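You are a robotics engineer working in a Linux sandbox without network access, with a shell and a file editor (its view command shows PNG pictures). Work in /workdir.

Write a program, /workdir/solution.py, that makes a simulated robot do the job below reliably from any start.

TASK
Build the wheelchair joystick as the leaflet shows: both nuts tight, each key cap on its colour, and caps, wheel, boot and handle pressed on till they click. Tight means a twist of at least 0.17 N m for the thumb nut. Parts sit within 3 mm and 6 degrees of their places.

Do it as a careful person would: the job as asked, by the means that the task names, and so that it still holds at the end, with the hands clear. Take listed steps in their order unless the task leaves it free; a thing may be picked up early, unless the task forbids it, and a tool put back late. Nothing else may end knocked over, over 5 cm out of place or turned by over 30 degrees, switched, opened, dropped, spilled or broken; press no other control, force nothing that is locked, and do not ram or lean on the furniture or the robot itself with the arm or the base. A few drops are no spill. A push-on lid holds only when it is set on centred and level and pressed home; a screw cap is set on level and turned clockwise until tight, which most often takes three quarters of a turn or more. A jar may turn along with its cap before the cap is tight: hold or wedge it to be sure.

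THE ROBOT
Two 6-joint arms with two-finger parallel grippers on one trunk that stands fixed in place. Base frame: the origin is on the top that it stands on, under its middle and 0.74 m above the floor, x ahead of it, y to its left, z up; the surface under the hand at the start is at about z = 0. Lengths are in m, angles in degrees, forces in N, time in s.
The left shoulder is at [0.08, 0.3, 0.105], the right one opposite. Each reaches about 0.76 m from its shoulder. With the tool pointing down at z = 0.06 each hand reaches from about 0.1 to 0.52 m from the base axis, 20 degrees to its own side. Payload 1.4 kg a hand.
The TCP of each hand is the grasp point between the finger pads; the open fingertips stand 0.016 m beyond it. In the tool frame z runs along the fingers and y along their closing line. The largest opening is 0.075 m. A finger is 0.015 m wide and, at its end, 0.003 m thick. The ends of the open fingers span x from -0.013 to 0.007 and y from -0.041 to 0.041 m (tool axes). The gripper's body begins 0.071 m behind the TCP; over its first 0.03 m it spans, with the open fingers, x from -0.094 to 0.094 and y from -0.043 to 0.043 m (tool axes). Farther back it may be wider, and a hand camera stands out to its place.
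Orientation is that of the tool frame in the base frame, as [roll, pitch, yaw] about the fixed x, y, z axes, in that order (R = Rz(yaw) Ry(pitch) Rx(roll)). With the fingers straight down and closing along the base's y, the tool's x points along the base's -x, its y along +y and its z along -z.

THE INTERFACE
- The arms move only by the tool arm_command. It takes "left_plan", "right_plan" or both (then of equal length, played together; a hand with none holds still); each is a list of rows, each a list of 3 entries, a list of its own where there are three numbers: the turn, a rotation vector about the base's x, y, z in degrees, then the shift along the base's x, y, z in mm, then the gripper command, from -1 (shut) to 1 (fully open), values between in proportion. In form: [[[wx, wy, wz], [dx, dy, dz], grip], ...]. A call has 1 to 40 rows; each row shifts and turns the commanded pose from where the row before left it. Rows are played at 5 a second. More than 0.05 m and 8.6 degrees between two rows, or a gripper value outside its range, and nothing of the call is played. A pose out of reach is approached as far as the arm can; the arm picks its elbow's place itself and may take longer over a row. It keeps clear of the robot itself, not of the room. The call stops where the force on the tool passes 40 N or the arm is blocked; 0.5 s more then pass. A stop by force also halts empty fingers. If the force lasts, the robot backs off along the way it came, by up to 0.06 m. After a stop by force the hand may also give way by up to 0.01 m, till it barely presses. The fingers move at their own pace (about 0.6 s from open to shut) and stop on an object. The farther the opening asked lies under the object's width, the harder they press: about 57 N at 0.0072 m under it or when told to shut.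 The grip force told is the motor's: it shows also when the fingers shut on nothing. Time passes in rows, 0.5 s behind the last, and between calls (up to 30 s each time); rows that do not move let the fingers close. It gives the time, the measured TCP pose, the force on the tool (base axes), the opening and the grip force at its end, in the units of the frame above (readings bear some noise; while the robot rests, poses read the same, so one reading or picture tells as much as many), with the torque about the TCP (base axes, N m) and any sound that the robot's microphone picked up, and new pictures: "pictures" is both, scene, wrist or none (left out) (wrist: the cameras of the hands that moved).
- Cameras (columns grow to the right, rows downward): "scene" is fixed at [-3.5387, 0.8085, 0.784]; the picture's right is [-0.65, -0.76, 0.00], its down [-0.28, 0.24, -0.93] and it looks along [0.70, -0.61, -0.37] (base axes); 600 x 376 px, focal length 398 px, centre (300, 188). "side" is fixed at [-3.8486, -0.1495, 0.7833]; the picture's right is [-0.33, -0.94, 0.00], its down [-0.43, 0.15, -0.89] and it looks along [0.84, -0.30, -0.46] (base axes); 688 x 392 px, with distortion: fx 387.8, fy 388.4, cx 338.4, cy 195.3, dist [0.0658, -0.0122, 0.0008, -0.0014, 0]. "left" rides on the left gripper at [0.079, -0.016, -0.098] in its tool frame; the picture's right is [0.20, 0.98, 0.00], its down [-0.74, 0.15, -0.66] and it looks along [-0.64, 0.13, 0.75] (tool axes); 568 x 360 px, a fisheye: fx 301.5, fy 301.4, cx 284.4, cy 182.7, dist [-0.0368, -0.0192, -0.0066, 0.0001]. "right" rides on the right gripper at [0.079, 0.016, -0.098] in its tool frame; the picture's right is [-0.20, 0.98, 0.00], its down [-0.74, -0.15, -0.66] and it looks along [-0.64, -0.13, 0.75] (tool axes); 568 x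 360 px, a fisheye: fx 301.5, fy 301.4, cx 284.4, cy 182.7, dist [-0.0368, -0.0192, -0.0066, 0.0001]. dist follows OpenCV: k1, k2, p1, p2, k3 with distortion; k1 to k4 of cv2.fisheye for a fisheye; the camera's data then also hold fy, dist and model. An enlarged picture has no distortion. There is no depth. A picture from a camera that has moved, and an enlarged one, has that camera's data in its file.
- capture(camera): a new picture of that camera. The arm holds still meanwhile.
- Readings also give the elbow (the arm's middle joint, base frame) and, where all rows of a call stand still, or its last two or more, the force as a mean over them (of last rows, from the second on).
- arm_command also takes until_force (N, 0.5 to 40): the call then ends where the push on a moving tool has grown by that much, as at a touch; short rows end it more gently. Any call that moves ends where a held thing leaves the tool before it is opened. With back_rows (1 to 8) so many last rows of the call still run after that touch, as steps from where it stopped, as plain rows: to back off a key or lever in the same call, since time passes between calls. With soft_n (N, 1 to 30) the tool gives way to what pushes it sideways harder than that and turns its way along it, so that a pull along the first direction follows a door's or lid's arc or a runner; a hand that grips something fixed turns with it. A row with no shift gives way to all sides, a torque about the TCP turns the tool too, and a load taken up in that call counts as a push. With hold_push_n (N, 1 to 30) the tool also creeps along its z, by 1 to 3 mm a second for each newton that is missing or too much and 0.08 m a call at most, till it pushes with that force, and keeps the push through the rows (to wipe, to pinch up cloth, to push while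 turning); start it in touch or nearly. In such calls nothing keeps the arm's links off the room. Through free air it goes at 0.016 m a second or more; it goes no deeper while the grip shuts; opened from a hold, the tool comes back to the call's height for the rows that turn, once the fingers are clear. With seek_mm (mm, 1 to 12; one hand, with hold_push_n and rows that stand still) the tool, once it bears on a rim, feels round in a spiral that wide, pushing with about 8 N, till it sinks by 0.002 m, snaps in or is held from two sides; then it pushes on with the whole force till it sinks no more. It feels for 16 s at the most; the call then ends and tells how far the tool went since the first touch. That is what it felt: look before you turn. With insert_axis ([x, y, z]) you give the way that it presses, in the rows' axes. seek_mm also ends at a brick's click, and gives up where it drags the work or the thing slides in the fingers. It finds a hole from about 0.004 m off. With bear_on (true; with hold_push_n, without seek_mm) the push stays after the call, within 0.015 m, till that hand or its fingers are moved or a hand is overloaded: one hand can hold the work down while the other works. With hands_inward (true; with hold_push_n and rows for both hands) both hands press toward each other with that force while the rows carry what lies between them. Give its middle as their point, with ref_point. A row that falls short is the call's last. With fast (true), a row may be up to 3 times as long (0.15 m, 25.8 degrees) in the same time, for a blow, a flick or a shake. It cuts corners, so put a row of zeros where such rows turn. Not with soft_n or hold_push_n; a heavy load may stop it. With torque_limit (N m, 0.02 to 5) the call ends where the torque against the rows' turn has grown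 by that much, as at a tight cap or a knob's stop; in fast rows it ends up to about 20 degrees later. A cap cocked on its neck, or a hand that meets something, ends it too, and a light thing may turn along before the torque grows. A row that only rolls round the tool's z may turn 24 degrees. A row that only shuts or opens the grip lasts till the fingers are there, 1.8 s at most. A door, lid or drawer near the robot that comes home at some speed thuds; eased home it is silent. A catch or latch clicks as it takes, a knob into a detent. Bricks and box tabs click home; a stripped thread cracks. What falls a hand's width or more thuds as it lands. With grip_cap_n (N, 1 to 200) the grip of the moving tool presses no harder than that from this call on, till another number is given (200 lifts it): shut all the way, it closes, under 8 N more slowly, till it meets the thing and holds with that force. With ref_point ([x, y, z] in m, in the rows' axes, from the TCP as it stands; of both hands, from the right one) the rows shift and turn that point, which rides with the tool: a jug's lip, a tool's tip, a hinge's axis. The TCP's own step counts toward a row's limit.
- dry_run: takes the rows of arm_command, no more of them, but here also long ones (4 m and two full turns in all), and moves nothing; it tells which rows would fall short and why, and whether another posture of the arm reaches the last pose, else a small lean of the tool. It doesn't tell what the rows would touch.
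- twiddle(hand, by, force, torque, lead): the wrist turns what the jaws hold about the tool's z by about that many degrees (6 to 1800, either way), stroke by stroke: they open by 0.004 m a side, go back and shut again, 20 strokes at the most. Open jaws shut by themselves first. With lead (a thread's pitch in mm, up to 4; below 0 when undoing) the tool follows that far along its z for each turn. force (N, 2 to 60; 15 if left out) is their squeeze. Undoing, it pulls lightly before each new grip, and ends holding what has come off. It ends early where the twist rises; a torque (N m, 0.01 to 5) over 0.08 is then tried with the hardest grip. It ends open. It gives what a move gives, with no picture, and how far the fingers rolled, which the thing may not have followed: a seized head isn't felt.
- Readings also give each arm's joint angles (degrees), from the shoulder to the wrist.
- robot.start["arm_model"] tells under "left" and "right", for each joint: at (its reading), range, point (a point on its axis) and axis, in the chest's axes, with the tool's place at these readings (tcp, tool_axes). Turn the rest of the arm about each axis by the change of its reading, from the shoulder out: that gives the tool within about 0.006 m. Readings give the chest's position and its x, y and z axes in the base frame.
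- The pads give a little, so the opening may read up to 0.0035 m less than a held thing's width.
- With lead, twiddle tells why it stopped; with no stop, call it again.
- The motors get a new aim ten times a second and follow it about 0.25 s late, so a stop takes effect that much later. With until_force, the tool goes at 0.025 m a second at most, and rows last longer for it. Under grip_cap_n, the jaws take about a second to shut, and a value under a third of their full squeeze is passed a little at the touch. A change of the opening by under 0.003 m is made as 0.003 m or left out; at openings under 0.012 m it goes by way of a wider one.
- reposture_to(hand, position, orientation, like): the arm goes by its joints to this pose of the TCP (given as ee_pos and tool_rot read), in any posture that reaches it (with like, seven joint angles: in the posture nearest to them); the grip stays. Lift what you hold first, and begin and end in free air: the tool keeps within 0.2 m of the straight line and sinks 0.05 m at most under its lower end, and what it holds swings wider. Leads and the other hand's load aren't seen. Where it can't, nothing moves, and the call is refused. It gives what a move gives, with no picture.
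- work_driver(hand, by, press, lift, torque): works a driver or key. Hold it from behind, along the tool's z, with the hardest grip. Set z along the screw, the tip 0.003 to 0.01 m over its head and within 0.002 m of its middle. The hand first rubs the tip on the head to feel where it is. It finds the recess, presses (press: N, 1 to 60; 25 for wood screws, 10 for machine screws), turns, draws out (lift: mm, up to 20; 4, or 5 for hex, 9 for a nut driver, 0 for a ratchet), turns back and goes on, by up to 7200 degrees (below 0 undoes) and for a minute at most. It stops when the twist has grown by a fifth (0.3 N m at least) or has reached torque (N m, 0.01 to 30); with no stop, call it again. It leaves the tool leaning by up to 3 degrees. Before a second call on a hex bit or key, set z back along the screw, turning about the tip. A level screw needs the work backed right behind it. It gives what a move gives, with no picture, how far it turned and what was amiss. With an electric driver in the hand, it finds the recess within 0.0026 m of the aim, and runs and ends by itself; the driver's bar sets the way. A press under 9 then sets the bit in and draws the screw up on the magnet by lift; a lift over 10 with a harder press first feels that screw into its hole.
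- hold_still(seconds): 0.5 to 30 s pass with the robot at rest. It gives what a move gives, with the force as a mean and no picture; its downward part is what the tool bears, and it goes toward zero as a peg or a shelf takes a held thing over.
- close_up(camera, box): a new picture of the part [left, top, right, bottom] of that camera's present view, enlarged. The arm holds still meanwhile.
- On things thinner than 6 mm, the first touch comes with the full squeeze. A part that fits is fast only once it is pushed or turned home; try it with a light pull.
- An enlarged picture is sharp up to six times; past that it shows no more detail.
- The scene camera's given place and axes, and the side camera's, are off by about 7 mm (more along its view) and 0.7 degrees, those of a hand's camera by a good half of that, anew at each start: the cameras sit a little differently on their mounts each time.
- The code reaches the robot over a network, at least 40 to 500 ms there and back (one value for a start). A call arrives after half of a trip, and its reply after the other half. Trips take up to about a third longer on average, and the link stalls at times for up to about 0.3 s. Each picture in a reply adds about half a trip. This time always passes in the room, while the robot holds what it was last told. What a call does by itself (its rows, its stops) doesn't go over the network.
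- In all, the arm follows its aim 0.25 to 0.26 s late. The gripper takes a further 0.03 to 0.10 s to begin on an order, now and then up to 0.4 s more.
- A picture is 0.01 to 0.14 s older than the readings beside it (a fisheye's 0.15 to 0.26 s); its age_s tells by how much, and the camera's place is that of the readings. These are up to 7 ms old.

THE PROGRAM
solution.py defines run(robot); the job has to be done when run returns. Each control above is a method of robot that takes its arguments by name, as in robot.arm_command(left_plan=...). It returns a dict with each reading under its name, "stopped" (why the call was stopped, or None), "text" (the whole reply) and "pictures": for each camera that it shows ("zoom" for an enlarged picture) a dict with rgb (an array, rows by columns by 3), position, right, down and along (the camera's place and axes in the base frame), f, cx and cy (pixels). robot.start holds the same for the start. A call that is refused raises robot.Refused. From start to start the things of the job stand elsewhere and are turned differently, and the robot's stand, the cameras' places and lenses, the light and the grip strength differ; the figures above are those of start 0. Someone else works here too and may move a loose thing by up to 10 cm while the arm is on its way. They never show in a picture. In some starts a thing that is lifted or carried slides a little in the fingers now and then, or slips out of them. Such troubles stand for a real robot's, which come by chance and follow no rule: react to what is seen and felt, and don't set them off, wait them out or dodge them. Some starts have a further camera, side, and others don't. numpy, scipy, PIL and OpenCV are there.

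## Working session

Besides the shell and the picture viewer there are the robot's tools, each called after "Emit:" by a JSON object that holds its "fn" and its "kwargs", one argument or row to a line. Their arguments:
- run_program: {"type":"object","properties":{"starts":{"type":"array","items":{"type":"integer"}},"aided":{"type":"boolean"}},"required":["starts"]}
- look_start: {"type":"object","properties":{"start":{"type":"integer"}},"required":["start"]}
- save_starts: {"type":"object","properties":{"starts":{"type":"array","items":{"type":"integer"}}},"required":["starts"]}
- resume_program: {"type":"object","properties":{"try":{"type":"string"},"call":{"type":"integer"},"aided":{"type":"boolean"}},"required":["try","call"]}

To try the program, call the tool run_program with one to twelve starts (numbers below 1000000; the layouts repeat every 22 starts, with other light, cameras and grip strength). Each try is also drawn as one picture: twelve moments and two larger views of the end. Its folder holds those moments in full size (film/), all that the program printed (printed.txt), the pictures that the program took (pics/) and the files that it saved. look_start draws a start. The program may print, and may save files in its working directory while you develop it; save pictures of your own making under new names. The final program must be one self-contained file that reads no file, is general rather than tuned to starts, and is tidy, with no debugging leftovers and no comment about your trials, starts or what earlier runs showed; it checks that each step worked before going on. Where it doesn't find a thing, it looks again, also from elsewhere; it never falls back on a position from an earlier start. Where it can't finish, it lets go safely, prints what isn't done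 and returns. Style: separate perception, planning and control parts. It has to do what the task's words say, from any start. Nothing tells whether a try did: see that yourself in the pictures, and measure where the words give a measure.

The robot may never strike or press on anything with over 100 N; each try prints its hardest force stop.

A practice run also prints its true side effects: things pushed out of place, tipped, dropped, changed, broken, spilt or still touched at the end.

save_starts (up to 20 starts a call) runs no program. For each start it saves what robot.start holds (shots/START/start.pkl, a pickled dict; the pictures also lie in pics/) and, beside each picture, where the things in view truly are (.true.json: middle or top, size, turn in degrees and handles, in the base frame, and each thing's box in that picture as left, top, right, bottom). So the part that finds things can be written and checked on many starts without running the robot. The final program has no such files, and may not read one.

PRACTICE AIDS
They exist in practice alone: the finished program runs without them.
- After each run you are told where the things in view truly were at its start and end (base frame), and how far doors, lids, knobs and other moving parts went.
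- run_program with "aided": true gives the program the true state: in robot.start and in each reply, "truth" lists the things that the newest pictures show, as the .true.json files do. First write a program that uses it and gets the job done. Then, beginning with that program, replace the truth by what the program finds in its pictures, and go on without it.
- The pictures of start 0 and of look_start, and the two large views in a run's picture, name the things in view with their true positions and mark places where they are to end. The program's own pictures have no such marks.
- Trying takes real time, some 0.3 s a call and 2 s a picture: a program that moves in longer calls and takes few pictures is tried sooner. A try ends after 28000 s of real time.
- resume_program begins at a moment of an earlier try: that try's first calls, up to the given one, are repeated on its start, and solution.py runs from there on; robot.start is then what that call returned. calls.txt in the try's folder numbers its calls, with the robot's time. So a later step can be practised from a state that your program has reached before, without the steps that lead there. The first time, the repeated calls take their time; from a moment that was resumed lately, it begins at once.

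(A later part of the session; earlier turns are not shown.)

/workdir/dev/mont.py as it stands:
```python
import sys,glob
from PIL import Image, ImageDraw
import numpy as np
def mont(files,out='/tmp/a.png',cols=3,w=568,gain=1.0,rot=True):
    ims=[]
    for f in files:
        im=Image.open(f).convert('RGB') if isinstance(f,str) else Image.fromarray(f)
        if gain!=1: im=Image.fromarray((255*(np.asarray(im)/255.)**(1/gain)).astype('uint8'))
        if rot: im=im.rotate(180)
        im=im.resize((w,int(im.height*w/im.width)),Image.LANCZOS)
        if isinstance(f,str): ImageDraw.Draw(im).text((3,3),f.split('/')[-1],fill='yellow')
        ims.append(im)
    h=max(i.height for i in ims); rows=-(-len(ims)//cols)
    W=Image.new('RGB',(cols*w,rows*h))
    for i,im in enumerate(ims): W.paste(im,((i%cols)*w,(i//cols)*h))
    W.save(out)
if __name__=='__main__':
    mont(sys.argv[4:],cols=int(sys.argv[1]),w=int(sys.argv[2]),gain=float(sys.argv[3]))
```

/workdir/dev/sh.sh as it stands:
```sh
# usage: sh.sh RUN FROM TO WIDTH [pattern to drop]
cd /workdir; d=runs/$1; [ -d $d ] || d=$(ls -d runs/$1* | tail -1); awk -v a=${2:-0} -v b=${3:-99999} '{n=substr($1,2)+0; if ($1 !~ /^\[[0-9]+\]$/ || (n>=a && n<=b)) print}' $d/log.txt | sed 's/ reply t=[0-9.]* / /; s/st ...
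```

View /workdir/runs/033_start6/film.png

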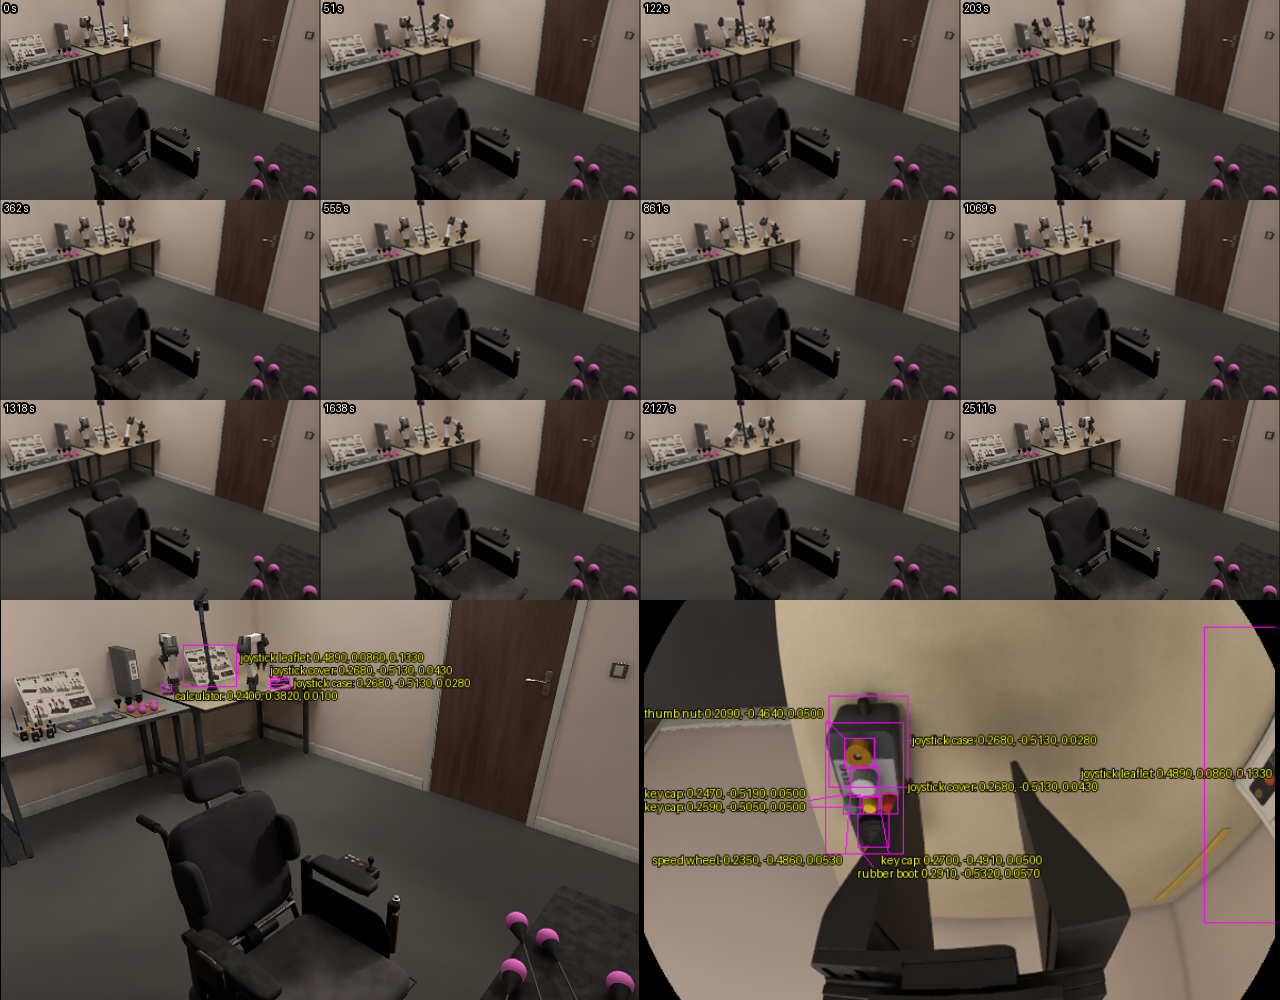

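```bash
cd /workdir && sh dev/sh.sh 033_start6 754 860 260 "candidate|miss"
```

```text
[754] STEP handle
[755] TAKE lying handle [435.18 -158.53 -0.1 ] right 0 0 54.000
[757] right z=62.5 lag=[0.26 -0.19 0.2 0.3 -0.76 -2.36] F=[0.6 0.1 0. ] Tz=[0.05 0.02 -0.02] w=54 gf=0.1 
[758] look lying handle [-0.03 -0.02 -2.06 -0.35 -0.67 -0.18] 0.986 0.973 150.118 z -0.281
[759] right z=56.1 lag=[0.12 -0.07 0.34 0.01 -0.38 -2.91] F=[0.2 -0.2 -0.1] Tz=[0.03 -0.01 0.02] w=54 gf=0.1 
[760] right z=33.9 lag=[0.21 -0.54 0.01 0.92 -0.64 0.36] F=[-0.2 0. 0.7] Tz=[-0.02 -0.02 0.01] w=54 gf=0.1 
[761] right z=22.4 lag=[0.33 -0.74 -0.24 0.66 -0.34 -0.95] F=[0. 0.4 -0.1] Tz=[0. 0. 0.] w=54 gf=0.1 
[762] TRUTH stick handle [441. -163. 14.] yaw 124.000 tilt 79 moved [0. 0. 0.]
[762] right z=21.9 lag=[0.21 -0.58 -0.05 0.66 -0.14 -1.45] F=[0.9 0.4 0.7] Tz=[0.05 -0.02 -0.01] w=30 gf=60.0 
[763] in hand lying handle firm [-0. -0.05 -0.03 1.09 -0.07 -0.04] 0.731 slid [-0. -0.05 -0.03 1.09 -0.07 -0.04] 0.731
[764] TRUTH stick handle [440. -163. 38.] yaw 121.000 tilt 79 moved [-1. 0. 24.]
[764] right z=45.5 lag=[0.08 0.07 -0.18 -0.43 -0.22 -5.88] F=[-1. -0.3 0.1] Tz=[0.02 -0.04 -0.03] w=30 gf=59.8 
[764] PUT lying handle [341.91 -197.49 0. ] 80.000
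[766] TRUTH stick handle [349. -202. 39.] yaw -102.000 tilt 79 moved [-91. -39. 1.]
[766] right z=46.4 lag=[0.25 0.36 -0.38 0.34 0.92 -1.24] F=[0.2 -0.1 -1.2] Tz=[0.03 -0.04 -0.05] w=30 gf=59.9 
[767] right z=46.3 lag=[0.25 0.36 -0.38 0.34 1.02 -1.34] F=[0.1 -0.6 1.3] Tz=[-0.01 -0.04 -0.01] w=30 gf=59.6 
[768] in hand lying handle firm [0.04 0.66 -0.07 0.62 0.22 -0.88] 0.903 slid [0.04 0.66 -0.07 0.62 0.22 -0.88] 0.903
[769] TRUTH stick handle [350. -202. 22.] yaw -104.000 tilt 79 moved [1. 0. -17.]
[769] right z=28.8 lag=[0.07 0.24 -0.18 0.95 1.02 -1.34] F=[-0.3 -0.6 0. ] Tz=[-0.05 0.03 0.02] w=30 gf=59.6 
[770] TRUTH stick handle [349. -203. 15.] yaw -104.000 tilt 79 moved [-1. -1. -7.]
[770] right z=21.8 lag=[0.18 0.2 -0.28 0.71 0.49 1.06] F=[-0.1 0.4 2.5] Tz=[-0.05 0.1 0. ] w=30 gf=59.9 
[770] down -0.124
[771] TRUTH stick handle [349. -203. 14.] yaw -100.000 tilt 79 moved [0. 0. -1.]
[771] right z=20.6 lag=[0.24 -0.01 -0.28 1.11 0.69 -0.04] F=[1.1 -0.2 2.1] Tz=[0. -0.01 0. ] w=54 gf=0.0 
[772] right z=55.9 lag=[-0.07 0.56 -0.29 -0.97 -0.45 -5.83] F=[0.6 -0.5 -1.1] Tz=[0.01 0. 0.02] w=54 gf=0.1 
[773] look lying handle [0.03 -0.02 -0.36 -0.13 -0.45 -0.06] 0.978 0.974 150.587 z -0.061
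[775] right z=157.7 lag=[0.22 -0.32 0.36 0.26 1.44 -2.35] F=[0.3 0.5 0.6] Tz=[0.02 0. 0.03] w=54 gf=0.0 
[776] TAKE lying handle [342.07 -198.56 -0.06] left 180 33 54.000
[778] left z=58.6 lag=[0.73 0.67 0.42 -1.4 0.13 -6.99] F=[1.7 -2.3 0. ] Tz=[0.01 -0.02 0.01] w=54 gf=0.1 
[779] left z=58.7 lag=[0.63 0.68 0.42 -1.4 0.13 -6.89] F=[2.9 -2. -0.4] Tz=[0.01 0. 0.02] w=54 gf=0.1 
[780] look lying handle [-0.08 0.04 0.12 1.02 -1.49 0.23] 0.845 0.649 85.861 z 0.166
[781] left z=63.4 lag=[0.02 0.22 0.39 -0.96 -0.14 -1.29] F=[-4.9 6.1 -2.4] Tz=[-0.05 -0.02 -0.03] w=54 gf=0.1 
[782] left z=35.0 lag=[-0.24 0.23 0.26 0.85 0.01 1.87] F=[-1.3 3.4 0.4] Tz=[-0.04 0. 0. ] w=54 gf=0.0 
[783] left z=24.0 lag=[-0.39 0.37 0.11 1.42 0. 1.09] F=[0.7 -1. 0.9] Tz=[0.01 -0.01 -0.03] w=54 gf=0.0 
[784] TRUTH stick handle [351. -203. 14.] yaw -66.000 tilt 80 moved [2. 0. 0.]
[784] left z=23.5 lag=[-0.1 0.26 0.47 2.02 0.2 0.49] F=[0.4 -1. 0. ] Tz=[0.02 0.01 0.03] w=30 gf=59.9 
[785] in hand lying handle firm [0.09 0.02 0.08 -1.3 0.27 0.83] 0.534 slid [0.09 0.02 0.08 -1.3 0.27 0.83] 0.534
[786] TRUTH stick handle [347. -197. 37.] yaw -66.000 tilt 80 moved [-4. 6. 23.]
[786] left z=46.8 lag=[0.33 0.55 0.41 -1.34 -0.42 -4.16] F=[-1.5 0.9 -0.9] Tz=[0. 0. -0.01] w=30 gf=59.9 
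[786] PUT handle [289.81 -107.26 0. ] -140.000
[788] TRUTH stick handle [288. -119. 84.] yaw 55.000 tilt 15 moved [-59. 78. 47.]
[788] left z=105.6 lag=[0.54 0.11 -0.08 -1.53 -0.51 -4.67] F=[-6.6 2.9 -0.8] Tz=[0. -0.05 0.01] w=29 gf=59.5 
[789] TRUTH stick handle [290. -119. 50.] yaw 56.000 tilt 15 moved [2. 0. -34.]
[789] left z=71.9 lag=[0.3 -0.52 0.19 -0.65 -1.05 1.52] F=[0.5 0.2 1.2] Tz=[0.01 -0.06 -0.03] w=29 gf=60.1 
[790] in hand handle firm [0.04 -8.01 0.18 0.58 0.52 1.63] 0.694 slid [0.08 1.44 0.07 4.39 0.4 5.94] 0.800
[791] TRUTH stick handle [295. -115. 31.] yaw 57.000 tilt 23 moved [5. 4. -19.]
[791] left z=50.0 lag=[0.41 -0.17 0.09 -0.64 -0.45 -0.17] F=[-1.4 1.1 -0.3] Tz=[0.01 -0.01 0.03] w=29 gf=60.1 
[792] TRUTH stick handle [295. -115. 27.] yaw 57.000 tilt 23 moved [0. 0. -4.]
[792] left z=46.1 lag=[0.21 -0.36 0.02 -0.51 -0.51 3.77] F=[1.4 -0.7 1.3] Tz=[0.18 -0.13 -0.04] w=29 gf=60.4 
[792] down 1.389
[793] TRUTH stick handle [296. -109. 15.] yaw 6.000 tilt 80 moved [1. 6. -12.]
[793] left z=46.7 lag=[0.4 -0.04 0.02 -1.21 0.39 4.27] F=[-1.1 0.8 1. ] Tz=[0.07 -0.12 0.06] w=54 gf=0.0 
[794] TRUTH joystick leaflet [489. 86. 133.] yaw -43.000 tilt 0 moved [3. 8. 0.]
[794] left z=81.5 lag=[0.27 0.48 0.06 -2.06 -1.98 -1.84] F=[1.4 -1.6 0.2] Tz=[0.01 -0.02 -0.06] w=54 gf=0.1 
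[795] look handle [0.01 0.02 0.09 2.08 -0.22 -0. ] 0.158 0.064 15.475 z -0.003
[795] SETBACK the handle is not where it was
[796] left z=81.5 lag=[0.26 0.47 0.07 -1.93 -1.9 -1.82] F=[2.2 -0.6 0.3] Tz=[0.02 0.01 0.01] w=54 gf=0.0 
[798] left z=134.4 lag=[0.24 0.07 0.47 -0.89 0.79 -0.63] F=[0.2 -0.7 0.4] Tz=[0.03 -0.03 0.03] w=75 gf=0.0 
[801] left z=218.6 lag=[-0.21 0.34 0.52 -0.17 -1.08 -1.35] F=[0.1 0. -0.1] Tz=[-0.04 0.02 0.01] w=75 gf=0.0 
[804] left z=140.9 lag=[-0.01 -0.33 0.26 0.92 0.96 0.84] F=[0.3 -0.5 0.3] Tz=[0.03 0.01 -0.03] w=75 gf=0.0 
[807] left z=134.8 lag=[0.09 0.24 0.61 -1.01 -0.51 -0.15] F=[0.1 -0.9 -0.1] Tz=[0.02 0.02 0.01] w=75 gf=0.1 
[810] left z=217.9 lag=[0.15 -0.09 0.02 0.26 -0.9 -2.16] F=[0.3 -0.1 -0.4] Tz=[0.01 -0.01 -0.01] w=75 gf=0.1 
[813] left z=141.3 lag=[-0.39 0.26 0.51 -0.33 -0.49 1.46] F=[-0.2 -0.3 0.7] Tz=[-0.01 0.02 0.02] w=75 gf=0.1 
[814] FOUND lying handle [287.96 -107.35 0.05] 64.744
[814] STEP handle
[815] TAKE lying handle [287.96 -107.35 0.05] left 180 33 54.000
[817] left z=66.2 lag=[0.02 -0.15 0.64 -2.11 0.66 0.51] F=[0. -0.3 0.8] Tz=[0.02 0. 0.03] w=54 gf=0.0 
[818] look lying handle [-0.43 0.21 -2.75 0.53 1.46 0.08] 0.762 0.506 80.996 z 0.127
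[819] left z=58.4 lag=[-0.12 -0.09 0.58 -2.46 1.54 1.14] F=[-1.8 1. 0. ] Tz=[0.03 0.02 0.02] w=54 gf=0.0 
[820] left z=33.9 lag=[-0.31 0.1 0.34 0.28 -0.25 3.29] F=[0.4 -0.2 1. ] Tz=[0. -0.03 -0.01] w=54 gf=0.1 
[821] left z=22.1 lag=[-0.25 0.58 0.1 -0.86 1.05 0.6 ] F=[-0.1 0.3 0.9] Tz=[0.01 0.03 -0.01] w=54 gf=0.0 
[822] left z=25.2 lag=[0.05 0.06 0.33 -0.7 0.59 0.99] F=[-0.8 0.5 0.4] Tz=[0. 0.02 -0.02] w=54 gf=0.1 
[823] TRUTH stick handle [296. -110. 14.] yaw 5.000 tilt 81 moved [0. -1. -1.]
[823] left z=24.9 lag=[-0.08 0.03 0.49 -0.3 0.49 0.69] F=[0.1 0.5 0.5] Tz=[0. 0.02 0.01] w=29 gf=60.4 
[824] in hand lying handle firm [-0.07 -0.12 -0.05 0.96 -0.23 -0.56] 0.389 slid [-0.07 -0.12 -0.05 0.96 -0.23 -0.56] 0.389
[825] TRUTH stick handle [297. -103. 36.] yaw 8.000 tilt 81 moved [1. 7. 22.]
[825] left z=47.5 lag=[0.6 0.31 0.48 -2.15 1.14 -4.8 ] F=[0.2 -0.5 -1.6] Tz=[-0.01 0.02 0.01] w=29 gf=59.8 
[825] PUT handle [289.81 -107.26 0. ] -140.000
[827] TRUTH stick handle [287. -108. 60.] yaw -163.000 tilt 14 moved [-10. -5. 24.]
[827] left z=80.3 lag=[0.28 -0.15 -0.23 -1.71 -0.42 0.06] F=[4. -1.9 0. ] Tz=[0.02 0.03 0. ] w=29 gf=60.1 
[828] TRUTH stick handle [296. -111. 48.] yaw -153.000 tilt 3 moved [9. -3. -12.]
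[828] left z=68.2 lag=[0.11 -0.46 -0.07 -1.01 -0.2 0.5 ] F=[-0.9 1. 0.1] Tz=[0.03 0.03 0.03] w=29 gf=60.1 
[829] in hand handle firm [0.09 -0.53 0.14 -1.86 0.66 1.88] 0.864 slid [0.09 -0.53 0.14 -1.86 0.66 1.88] 0.864
[830] TRUTH stick handle [298. -112. 31.] yaw -153.000 tilt 2 moved [2. -1. -17.]
[830] left z=50.9 lag=[0.44 -0.33 0.09 -0.43 -0.36 -0.86] F=[-1.1 0.8 -1.2] Tz=[0.01 -0.01 -0.03] w=29 gf=59.5 
[831] TRUTH stick handle [298. -111. 25.] yaw -153.000 tilt 2 moved [0. 1. -6.]
[831] left z=45.3 lag=[0.2 -0.28 0.15 -0.59 -0.32 1.71] F=[0. 0.4 1.7] Tz=[0.09 -0.03 -0.03] w=29 gf=59.9 
[831] down 0.008
[832] TRUTH stick handle [299. -112. 25.] yaw -153.000 tilt 0 moved [1. -1. 0.]
[832] left z=43.9 lag=[0.38 -0.11 0.13 -0.69 -0.22 0.31] F=[-1.5 0.8 0.6] Tz=[0.05 -0.02 0. ] w=54 gf=0.0 
[833] left z=84.1 lag=[0.21 0.49 -0.09 -2.17 -1.05 -0.48] F=[-1.8 0.4 -0.6] Tz=[-0.01 0. 0.01] w=54 gf=0.1 
[834] look handle [-0. -0.01 -0.96 1.93 0.29 -0.2 ] 0.858 0.689 72.420 z -0.203
[836] left z=160.2 lag=[0.11 0.1 0.66 -0.4 -0.06 0.19] F=[-0.3 -0.1 0.9] Tz=[-0.01 0.06 0.01] w=54 gf=0.0 
[837] TAKE handle [291.95 -106.99 -0.2 ] right 180 0 54.000
[839] right z=83.0 lag=[0.4 -0.02 -0.23 0.29 -0.16 0.75] F=[0.1 -0.5 0.4] Tz=[-0.05 0. 0.03] w=54 gf=0.1 
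[840] look handle [-0.06 0.05 -0.77 -0.59 0.14 0.07] 1.000 1.000 118.032 z -0.129
[841] right z=72.6 lag=[0.49 -0.01 -0.1 0.54 -0.55 -0.93] F=[0.4 -0.8 0.5] Tz=[0.01 0.04 0. ] w=54 gf=0.1 
[842] right z=43.1 lag=[0.65 -0.09 -0.06 1.37 1.35 -0.65] F=[-0.2 -0.4 0.7] Tz=[0.01 0.04 -0.03] w=54 gf=0.0 
[843] right z=35.7 lag=[0.68 -0.01 -0.02 0.48 1.18 -0.84] F=[-0.2 -1. 0.3] Tz=[-0.01 0.02 0.03] w=54 gf=0.1 
[844] TRUTH stick handle [299. -111. 25.] yaw -153.000 tilt 0 moved [0. 1. 0.]
[844] right z=34.0 lag=[0.4 0.02 -0.03 0.18 0.98 -2.54] F=[-0.1 -0.5 0.4] Tz=[0.01 -0.04 0.04] w=29 gf=60.2 
[845] in hand handle firm [0.05 0.15 0. -1.3 0.08 -0.01] 0.516 slid [0.05 0.15 0. -1.3 0.08 -0.01] 0.516
[846] TRUTH stick handle [299. -112. 50.] yaw -153.000 tilt 1 moved [0. -1. 25.]
[846] right z=58.9 lag=[0.09 0.41 -0.03 0.24 0.14 -5.69] F=[0.3 -0.9 -1.3] Tz=[0.01 0.02 0.04] w=29 gf=60.2 
[848] TRUTH stick handle [311. -507. 118.] yaw 129.000 tilt 1 moved [12. -395. 68.]
[848] right z=127.9 lag=[0.52 -0.04 0.02 0.53 1.6 -4.7 ] F=[1.4 -1.6 0.4] Tz=[-0.02 0.02 0.01] w=29 gf=60.7 
[849] in hand handle firm [0.01 0.08 0.02 1.13 0.19 -1.81] 0.883 slid [0.01 0.08 0.02 1.13 0.19 -1.81] 0.883
[850] look cover [-0.22 0.06 -0.22 -0.53 -1.32 -0.45] 0.977 0.967 332.269 z 34.280
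[851] spigot [0.06 -0.49 0.01] 0.701 0.472 36.044
[852] TRUTH stick handle [292. -534. 122.] yaw 129.000 tilt 1 moved [-19. -27. 4.]
[852] right z=130.9 lag=[0.42 -0.32 -0.06 0.27 1.43 -3.06] F=[-0.1 1.5 0. ] Tz=[-0.02 0.01 -0.03] w=29 gf=60.0 
[853] TRUTH stick handle [292. -535. 120.] yaw 129.000 tilt 1 moved [0. -1. -2.]
[853] right z=129.3 lag=[0.16 -0.47 -0.15 0.32 0.38 -1.92] F=[-0.7 0. 0.3] Tz=[0.01 -0.02 0.01] w=29 gf=59.9 
[854] TRUTH stick handle [291. -534. 118.] yaw 129.000 tilt 0 moved [-1. 1. -2.]
[854] right z=127.6 lag=[0.42 -0.31 -0.13 -0.17 0.3 -2.61] F=[0.8 -1. 0.5] Tz=[-0.02 0. 0.02] w=29 gf=60.0 
[855] in hand handle firm [-0.05 -0.33 0.02 0. -0.02 0.26] 0.981 slid [-0.05 -0.33 0.02 0. -0.02 0.26] 0.981
[855] look cover [0.21 0.03 0.09 0.45 0.81 -0.06] 0.933 0.922 388.834 z 34.221
[856] TRUTH stick handle [292. -534. 118.] yaw 128.000 tilt 0 moved [1. 0. 0.]
[856] right z=127.6 lag=[0.26 -0.58 -0.22 -0.31 0.71 -2.36] F=[-1.3 0.9 -0.1] Tz=[0.02 0. 0.02] w=29 gf=60.2 
[857] TRUTH stick handle [293. -534. 115.] yaw 128.000 tilt 1 moved [1. 0. -3.]
[857] right z=124.0 lag=[0.13 -0.74 -0.22 0.67 0.05 1.11] F=[0.1 -0.6 3. ] Tz=[0.02 -0.01 0.01] w=29 gf=59.5 
[857] sunk to 18.631 of 15.167
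[858] TRUTH joystick case [268. -514. 28.] yaw -40.000 tilt 0 moved [-1. 0. 0.]
[858] TRUTH key cap [259. -505. 50.] yaw -58.000 tilt 0 moved [0. 1. 0.]
[858] right z=123.0 lag=[-0.73 -1.01 -0.15 -1. 0.09 8.56] F=[0.3 0.2 5. ] Tz=[0.05 0.01 0. ] w=29 gf=60.1 
[859] TRUTH stick handle [292. -534. 115.] yaw 129.000 tilt 1 moved [-1. 0. 0.]
[859] right z=123.8 lag=[0.07 -0.82 -0.12 -0.43 0.35 0.91] F=[-0.7 0.6 0. ] Tz=[0.02 -0.02 0. ] w=29 gf=60.1 
[859] felt 4 18.416
[860] TRUTH stick handle [292. -533. 118.] yaw 129.000 tilt 0 moved [0. 1. 3.]
[860] right z=127.0 lag=[0.19 -0.67 -0.12 -0.84 0.67 -1.43] F=[-1.2 1.5 -1.6] Tz=[0. -0.03 -0.03] w=29 gf=59.9 
```

```bash
cd /workdir && sh dev/sh.sh 033_start6 998 1040 330 "candidate"; cd runs/033_start6; python3 ../../dev/mont.py 4 400 1.3 ov_780_5.jpg ov_785_6.jpg ov_790_7.jpg ov_795_8.jpg ov_818_9.jpg ov_824_10.jpg ov_829_11.jpg ov_834_12.jpg ov_845_14.jpg ov_849_15.jpg ov_851_17.jpg ov_855_18.jpg ov_1011_25.jpg ov_1012_26.jpg ov_1017_27.jpg ov_1034_30.jpg
```

```text
[998] TAKE handle [335.32 -422.25 -0. ] right 0 0 54.000
[1000] right z=80.7 lag=[0.1 -0.53 -0.3 -0.74 1.32 -1.74] F=[-0.5 -0.5 -0.2] Tz=[-0.04 -0.01 0.02] w=54 gf=0.1 
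[1001] look handle [-0.02 -0.1 1.12 0.38 0.13 -0.16] 0.970 0.947 114.580 z -0.163
[1002] right z=74.2 lag=[0.24 -0.81 -0.43 -0.83 1.02 -1.74] F=[0.8 -0.1 1.3] Tz=[0.01 0.02 0.01] w=54 gf=0.2 
[1003] right z=44.0 lag=[0.47 -0.82 -0.16 -0.19 1.61 -0.57] F=[-0.2 0.3 0.9] Tz=[0.03 0. 0.02] w=54 gf=0.0 
[1004] right z=35.8 lag=[0.31 -0.47 0.01 -0.87 1.52 -0.58] F=[-1.1 1.3 -0.7] Tz=[0. -0.01 0.02] w=54 gf=0.0 
[1004] miss [0.85 0.1 0.05] 0.852
[1005] right z=35.7 lag=[0.31 -0.48 -0.09 -0.77 1.12 -0.68] F=[1. -0.1 1.1] Tz=[-0.02 0.02 0. ] w=29 gf=60.0 
[1006] in hand handle firm [0.01 0.22 -0.01 1.06 0.22 -0.03] 0.802 slid [0.01 0.22 -0.01 1.06 0.22 -0.03] 0.802
[1007] TRUTH stick handle [341. -426. 48.] yaw 141.000 tilt 0 moved [-1. 1. 23.]
[1007] right z=59.2 lag=[0.46 -0.1 -0.09 -1.85 1.7 -5.23] F=[0.3 -0.7 -0.8] Tz=[0.01 0.02 0.03] w=29 gf=59.9 
[1009] TRUTH stick handle [312. -507. 120.] yaw 124.000 tilt 1 moved [-29. -81. 72.]
[1009] right z=130.5 lag=[0.14 -0.57 0.05 0.47 2.25 -1.59] F=[0.2 -0.1 -0.4] Tz=[-0.02 0.01 -0.02] w=29 gf=60.0 
[1010] in hand handle firm [-0.05 0.02 -0.02 0.38 0.14 -0.45] 0.924 slid [-0.05 0.02 -0.02 0.38 0.14 -0.45] 0.924
[1011] look cover [-0.14 -0.07 -0.11 -0.6 -0.24 -0.03] 0.985 0.976 329.959 z 34.195
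[1012] spigot [0.19 -0.27 0.01] 0.712 0.486 36.501
[1013] TRUTH stick handle [293. -533. 120.] yaw 124.000 tilt 1 moved [-19. -26. 0.]
[1013] right z=130.9 lag=[0.29 -0.66 0.13 0.68 2.18 -1.35] F=[-0.4 0.3 -0.1] Tz=[0. 0. -0.03] w=29 gf=59.9 
[1013] miss [-0.25 -0.05 -0.28] 0.284
[1014] TRUTH stick handle [292. -534. 120.] yaw 124.000 tilt 0 moved [-1. -1. 0.]
[1014] right z=130.4 lag=[-0.01 -0.52 0.2 0.5 1.22 -0.5 ] F=[0.4 -0.1 0.3] Tz=[0.02 -0.02 0. ] w=29 gf=59.9 
[1014] miss [0.32 1.1 -0.78] 1.177
[1015] TRUTH stick handle [291. -533. 117.] yaw 123.000 tilt 0 moved [-1. 1. -3.]
[1015] right z=127.5 lag=[0.18 -0.28 -0.03 -0.21 1.5 -2.7 ] F=[-0.2 -1.2 0.2] Tz=[-0.02 0.01 0.01] w=29 gf=60.1 
[1015] miss [0.84 -0.45 2.16] 1.032
[1016] TRUTH stick handle [292. -534. 119.] yaw 123.000 tilt 0 moved [1. -1. 2.]
[1016] right z=130.0 lag=[0.1 -0.37 -0.25 -0.85 1.18 -2.37] F=[-0.3 1.1 -0.3] Tz=[0. -0.04 0.04] w=29 gf=59.6 
[1016] miss [0.61 0.32 -0.32] 0.774
[1017] in hand handle firm [-0.05 0.26 -0. -0.08 -0.16 0.7 ] 0.962 slid [-0.05 0.26 -0. -0.08 -0.16 0.7 ] 0.962
[1017] look cover [0.13 0.1 0.13 0.34 0.41 0.03] 0.924 0.897 371.775 z 34.222
[1018] TRUTH stick handle [292. -534. 118.] yaw 124.000 tilt 0 moved [0. 0. -1.]
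[1018] right z=128.8 lag=[0.11 -0.25 -0.31 -0.64 0.65 -2.88] F=[0.6 -0.3 0.2] Tz=[0.03 0.04 -0.02] w=29 gf=60.1 
[1018] miss [-0.1 0.5 0.52] 0.528
[1019] right z=128.8 lag=[0.1 -0.26 -0.36 -0.51 0.13 -3.4 ] F=[1. -1.5 0.5] Tz=[-0.01 0.01 0.01] w=29 gf=59.4 
[1019] miss [-0.1 0.5 0.52] 0.528
[1020] TRUTH stick handle [292. -533. 118.] yaw 124.000 tilt 0 moved [0. 1. 0.]
[1020] right z=129.4 lag=[0.09 -0.27 -0.31 -0.19 0.3 -3.31] F=[0.4 -0.9 -0.3] Tz=[0. 0. 0.02] w=29 gf=59.8 
[1020] miss [-0.29 -0.2 -0.09] 0.366
[1021] TRUTH stick handle [292. -532. 112.] yaw 124.000 tilt 0 moved [0. 1. -6.]
[1021] right z=122.6 lag=[0.27 -0.04 -0.31 -1.01 0.84 -3.19] F=[-0.4 -0.5 0.6] Tz=[0.01 0. 0.02] w=29 gf=59.7 
[1021] sunk to 15.314 of 15.167
[1022] TRUTH stick handle [292. -532. 104.] yaw 124.000 tilt 0 moved [0. 0. -8.]
[1022] right z=114.6 lag=[0.27 -0.05 -0.31 -0.93 1.07 -4.21] F=[1.1 -1.7 0. ] Tz=[-0.02 0.01 0.02] w=29 gf=59.7 
[1022] sunk to 7.315 of 8.333
[1023] TRUTH stick handle [291. -532. 100.] yaw 124.000 tilt 0 moved [-1. 0. -4.]
[1023] right z=111.0 lag=[0.13 -0.21 -0.31 -0.95 0.9 -2. ] F=[2.1 -0.8 2.1] Tz=[0.04 -0.01 -0.02] w=29 gf=59.7 
[1023] sunk to 3.694 of 1.500
[1024] TRUTH stick handle [292. -532. 100.] yaw 124.000 tilt 0 moved [1. 0. 0.]
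[1024] right z=110.1 lag=[-0.59 -0.49 -0.25 -2.26 0.81 5.58] F=[-0.1 -1.4 4.9] Tz=[0.02 -0.04 0. ] w=29 gf=59.9 
[1025] TRUTH stick handle [291. -532. 100.] yaw 124.000 tilt 0 moved [-1. 0. 0.]
[1025] right z=111.2 lag=[0.2 -0.13 -0.11 -1.15 1.1 -1.8 ] F=[0.1 0.6 0.5] Tz=[0.01 0.02 -0.01] w=29 gf=59.9 
[1025] felt 4 3.895
[1026] right z=109.3 lag=[-1.64 -0.98 0.04 -3.73 0.64 15.41] F=[-0.2 -0.9 9.9] Tz=[-0.01 -0.01 -0.02] w=29 gf=60.3 
[1027] right z=111.0 lag=[0.01 -0.37 -0.11 -1.25 1.4 -2. ] F=[-0.1 -0.1 1. ] Tz=[-0.01 0.01 0.01] w=29 gf=59.8 
[1027] felt 9 3.675
[1028] right z=111.0 lag=[0.01 -0.37 -0.11 -1.25 1.4 -2. ] F=[1. 0.4 0.4] Tz=[0. 0. 0.03] w=29 gf=60.6 
[1029] TRUTH stick handle [291. -531. 100.] yaw 124.000 tilt 1 moved [0. 1. 0.]
[1029] right z=108.8 lag=[-2.55 -1.41 0.2 -3.76 -1.28 23.03] F=[1.9 -0.3 14.7] Tz=[0.05 0. -0.05] w=29 gf=59.7 
[1030] TRUTH joystick case [268. -513. 27.] yaw -40.000 tilt 0 moved [0. 0. -1.]
[1030] TRUTH stick handle [291. -531. 99.] yaw 124.000 tilt 1 moved [0. 0. -1.]
[1030] right z=107.1 lag=[-4.08 -1.98 0.25 -5.42 -3.22 38.14] F=[1.6 -2.2 22.3] Tz=[0.18 0.19 0.03] w=29 gf=59.8 {'heard': 'snap'}
[1031] TRUTH joystick case [268. -513. 28.] yaw -40.000 tilt 0 moved [0. 0. 1.]
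[1031] TRUTH stick unit [291. -531. 47.] yaw -40.000 tilt 1 moved [0. 1. 0.]
[1031] TRUTH stick handle [290. -531. 99.] yaw 124.000 tilt 1 moved [-1. 0. 0.]
[1031] right z=110.0 lag=[-0.38 -0.47 -0.1 -1.4 0.8 -0.9 ] F=[-1.1 -0.6 -0.3] Tz=[0. -0.03 -0.02] w=29 gf=59.6 
[1032] TRUTH stick unit [291. -532. 47.] yaw -40.000 tilt 0 moved [0. -1. 0.]
[1032] TRUTH stick handle [291. -532. 99.] yaw 124.000 tilt 0 moved [1. -1. 0.]
[1032] right z=109.9 lag=[-0.45 -0.4 -0. -1.1 1.1 -1. ] F=[0. -0.7 -0.2] Tz=[-0.06 0.02 0.03] w=42 gf=0.0 
[1033] right z=147.0 lag=[-0.26 -0.32 -0.1 -2.3 1.8 -3.01] F=[-0.4 1.3 -0.3] Tz=[-0.06 0. -0.03] w=42 gf=0.0 
[1034] look cover [-0.1 -0.12 -0.06 -0.13 0.08 0.06] 0.921 0.895 357.920 z 34.278
[1034] seated handle [0.61 0.29 -0.02 0.88 -0.72 0.32] 1.000 1.000
[1034] REL [('stick unit', [29.8, 0.2, 47.0], 0.0, 0), ('joystick cover', [-0.0, 0.0, 43.0], 1.0, 0), ('thumb nut', [77.3, -0.4, 50.0], 132.0, 0), ('thumb nut', [-76.7, -0.4, 50.0], 111.0, 0), ('key cap', [-12.6, 18.1, 50.0], -175.0, 0), ('key cap', [-12.0, 0.3, 50.0], -18.0, 0), ('key cap', [-12.2, -18.1, 50.0], -176.0, 0), ('s
[1034] STATE state_1034.pkl
[1035] right z=147.7 lag=[-0.27 -0.32 -0.1 -2.27 1.67 -2.32] F=[-1.4 1.4 -1.1] Tz=[-0.04 0. -0.03] w=42 gf=0.0 
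[1037] right z=157.1 lag=[0.39 -0.4 -0. -0.14 2.24 -2.95] F=[1.3 -0.3 0.6] Tz=[0. 0. 0.03] w=42 gf=0.1 
```

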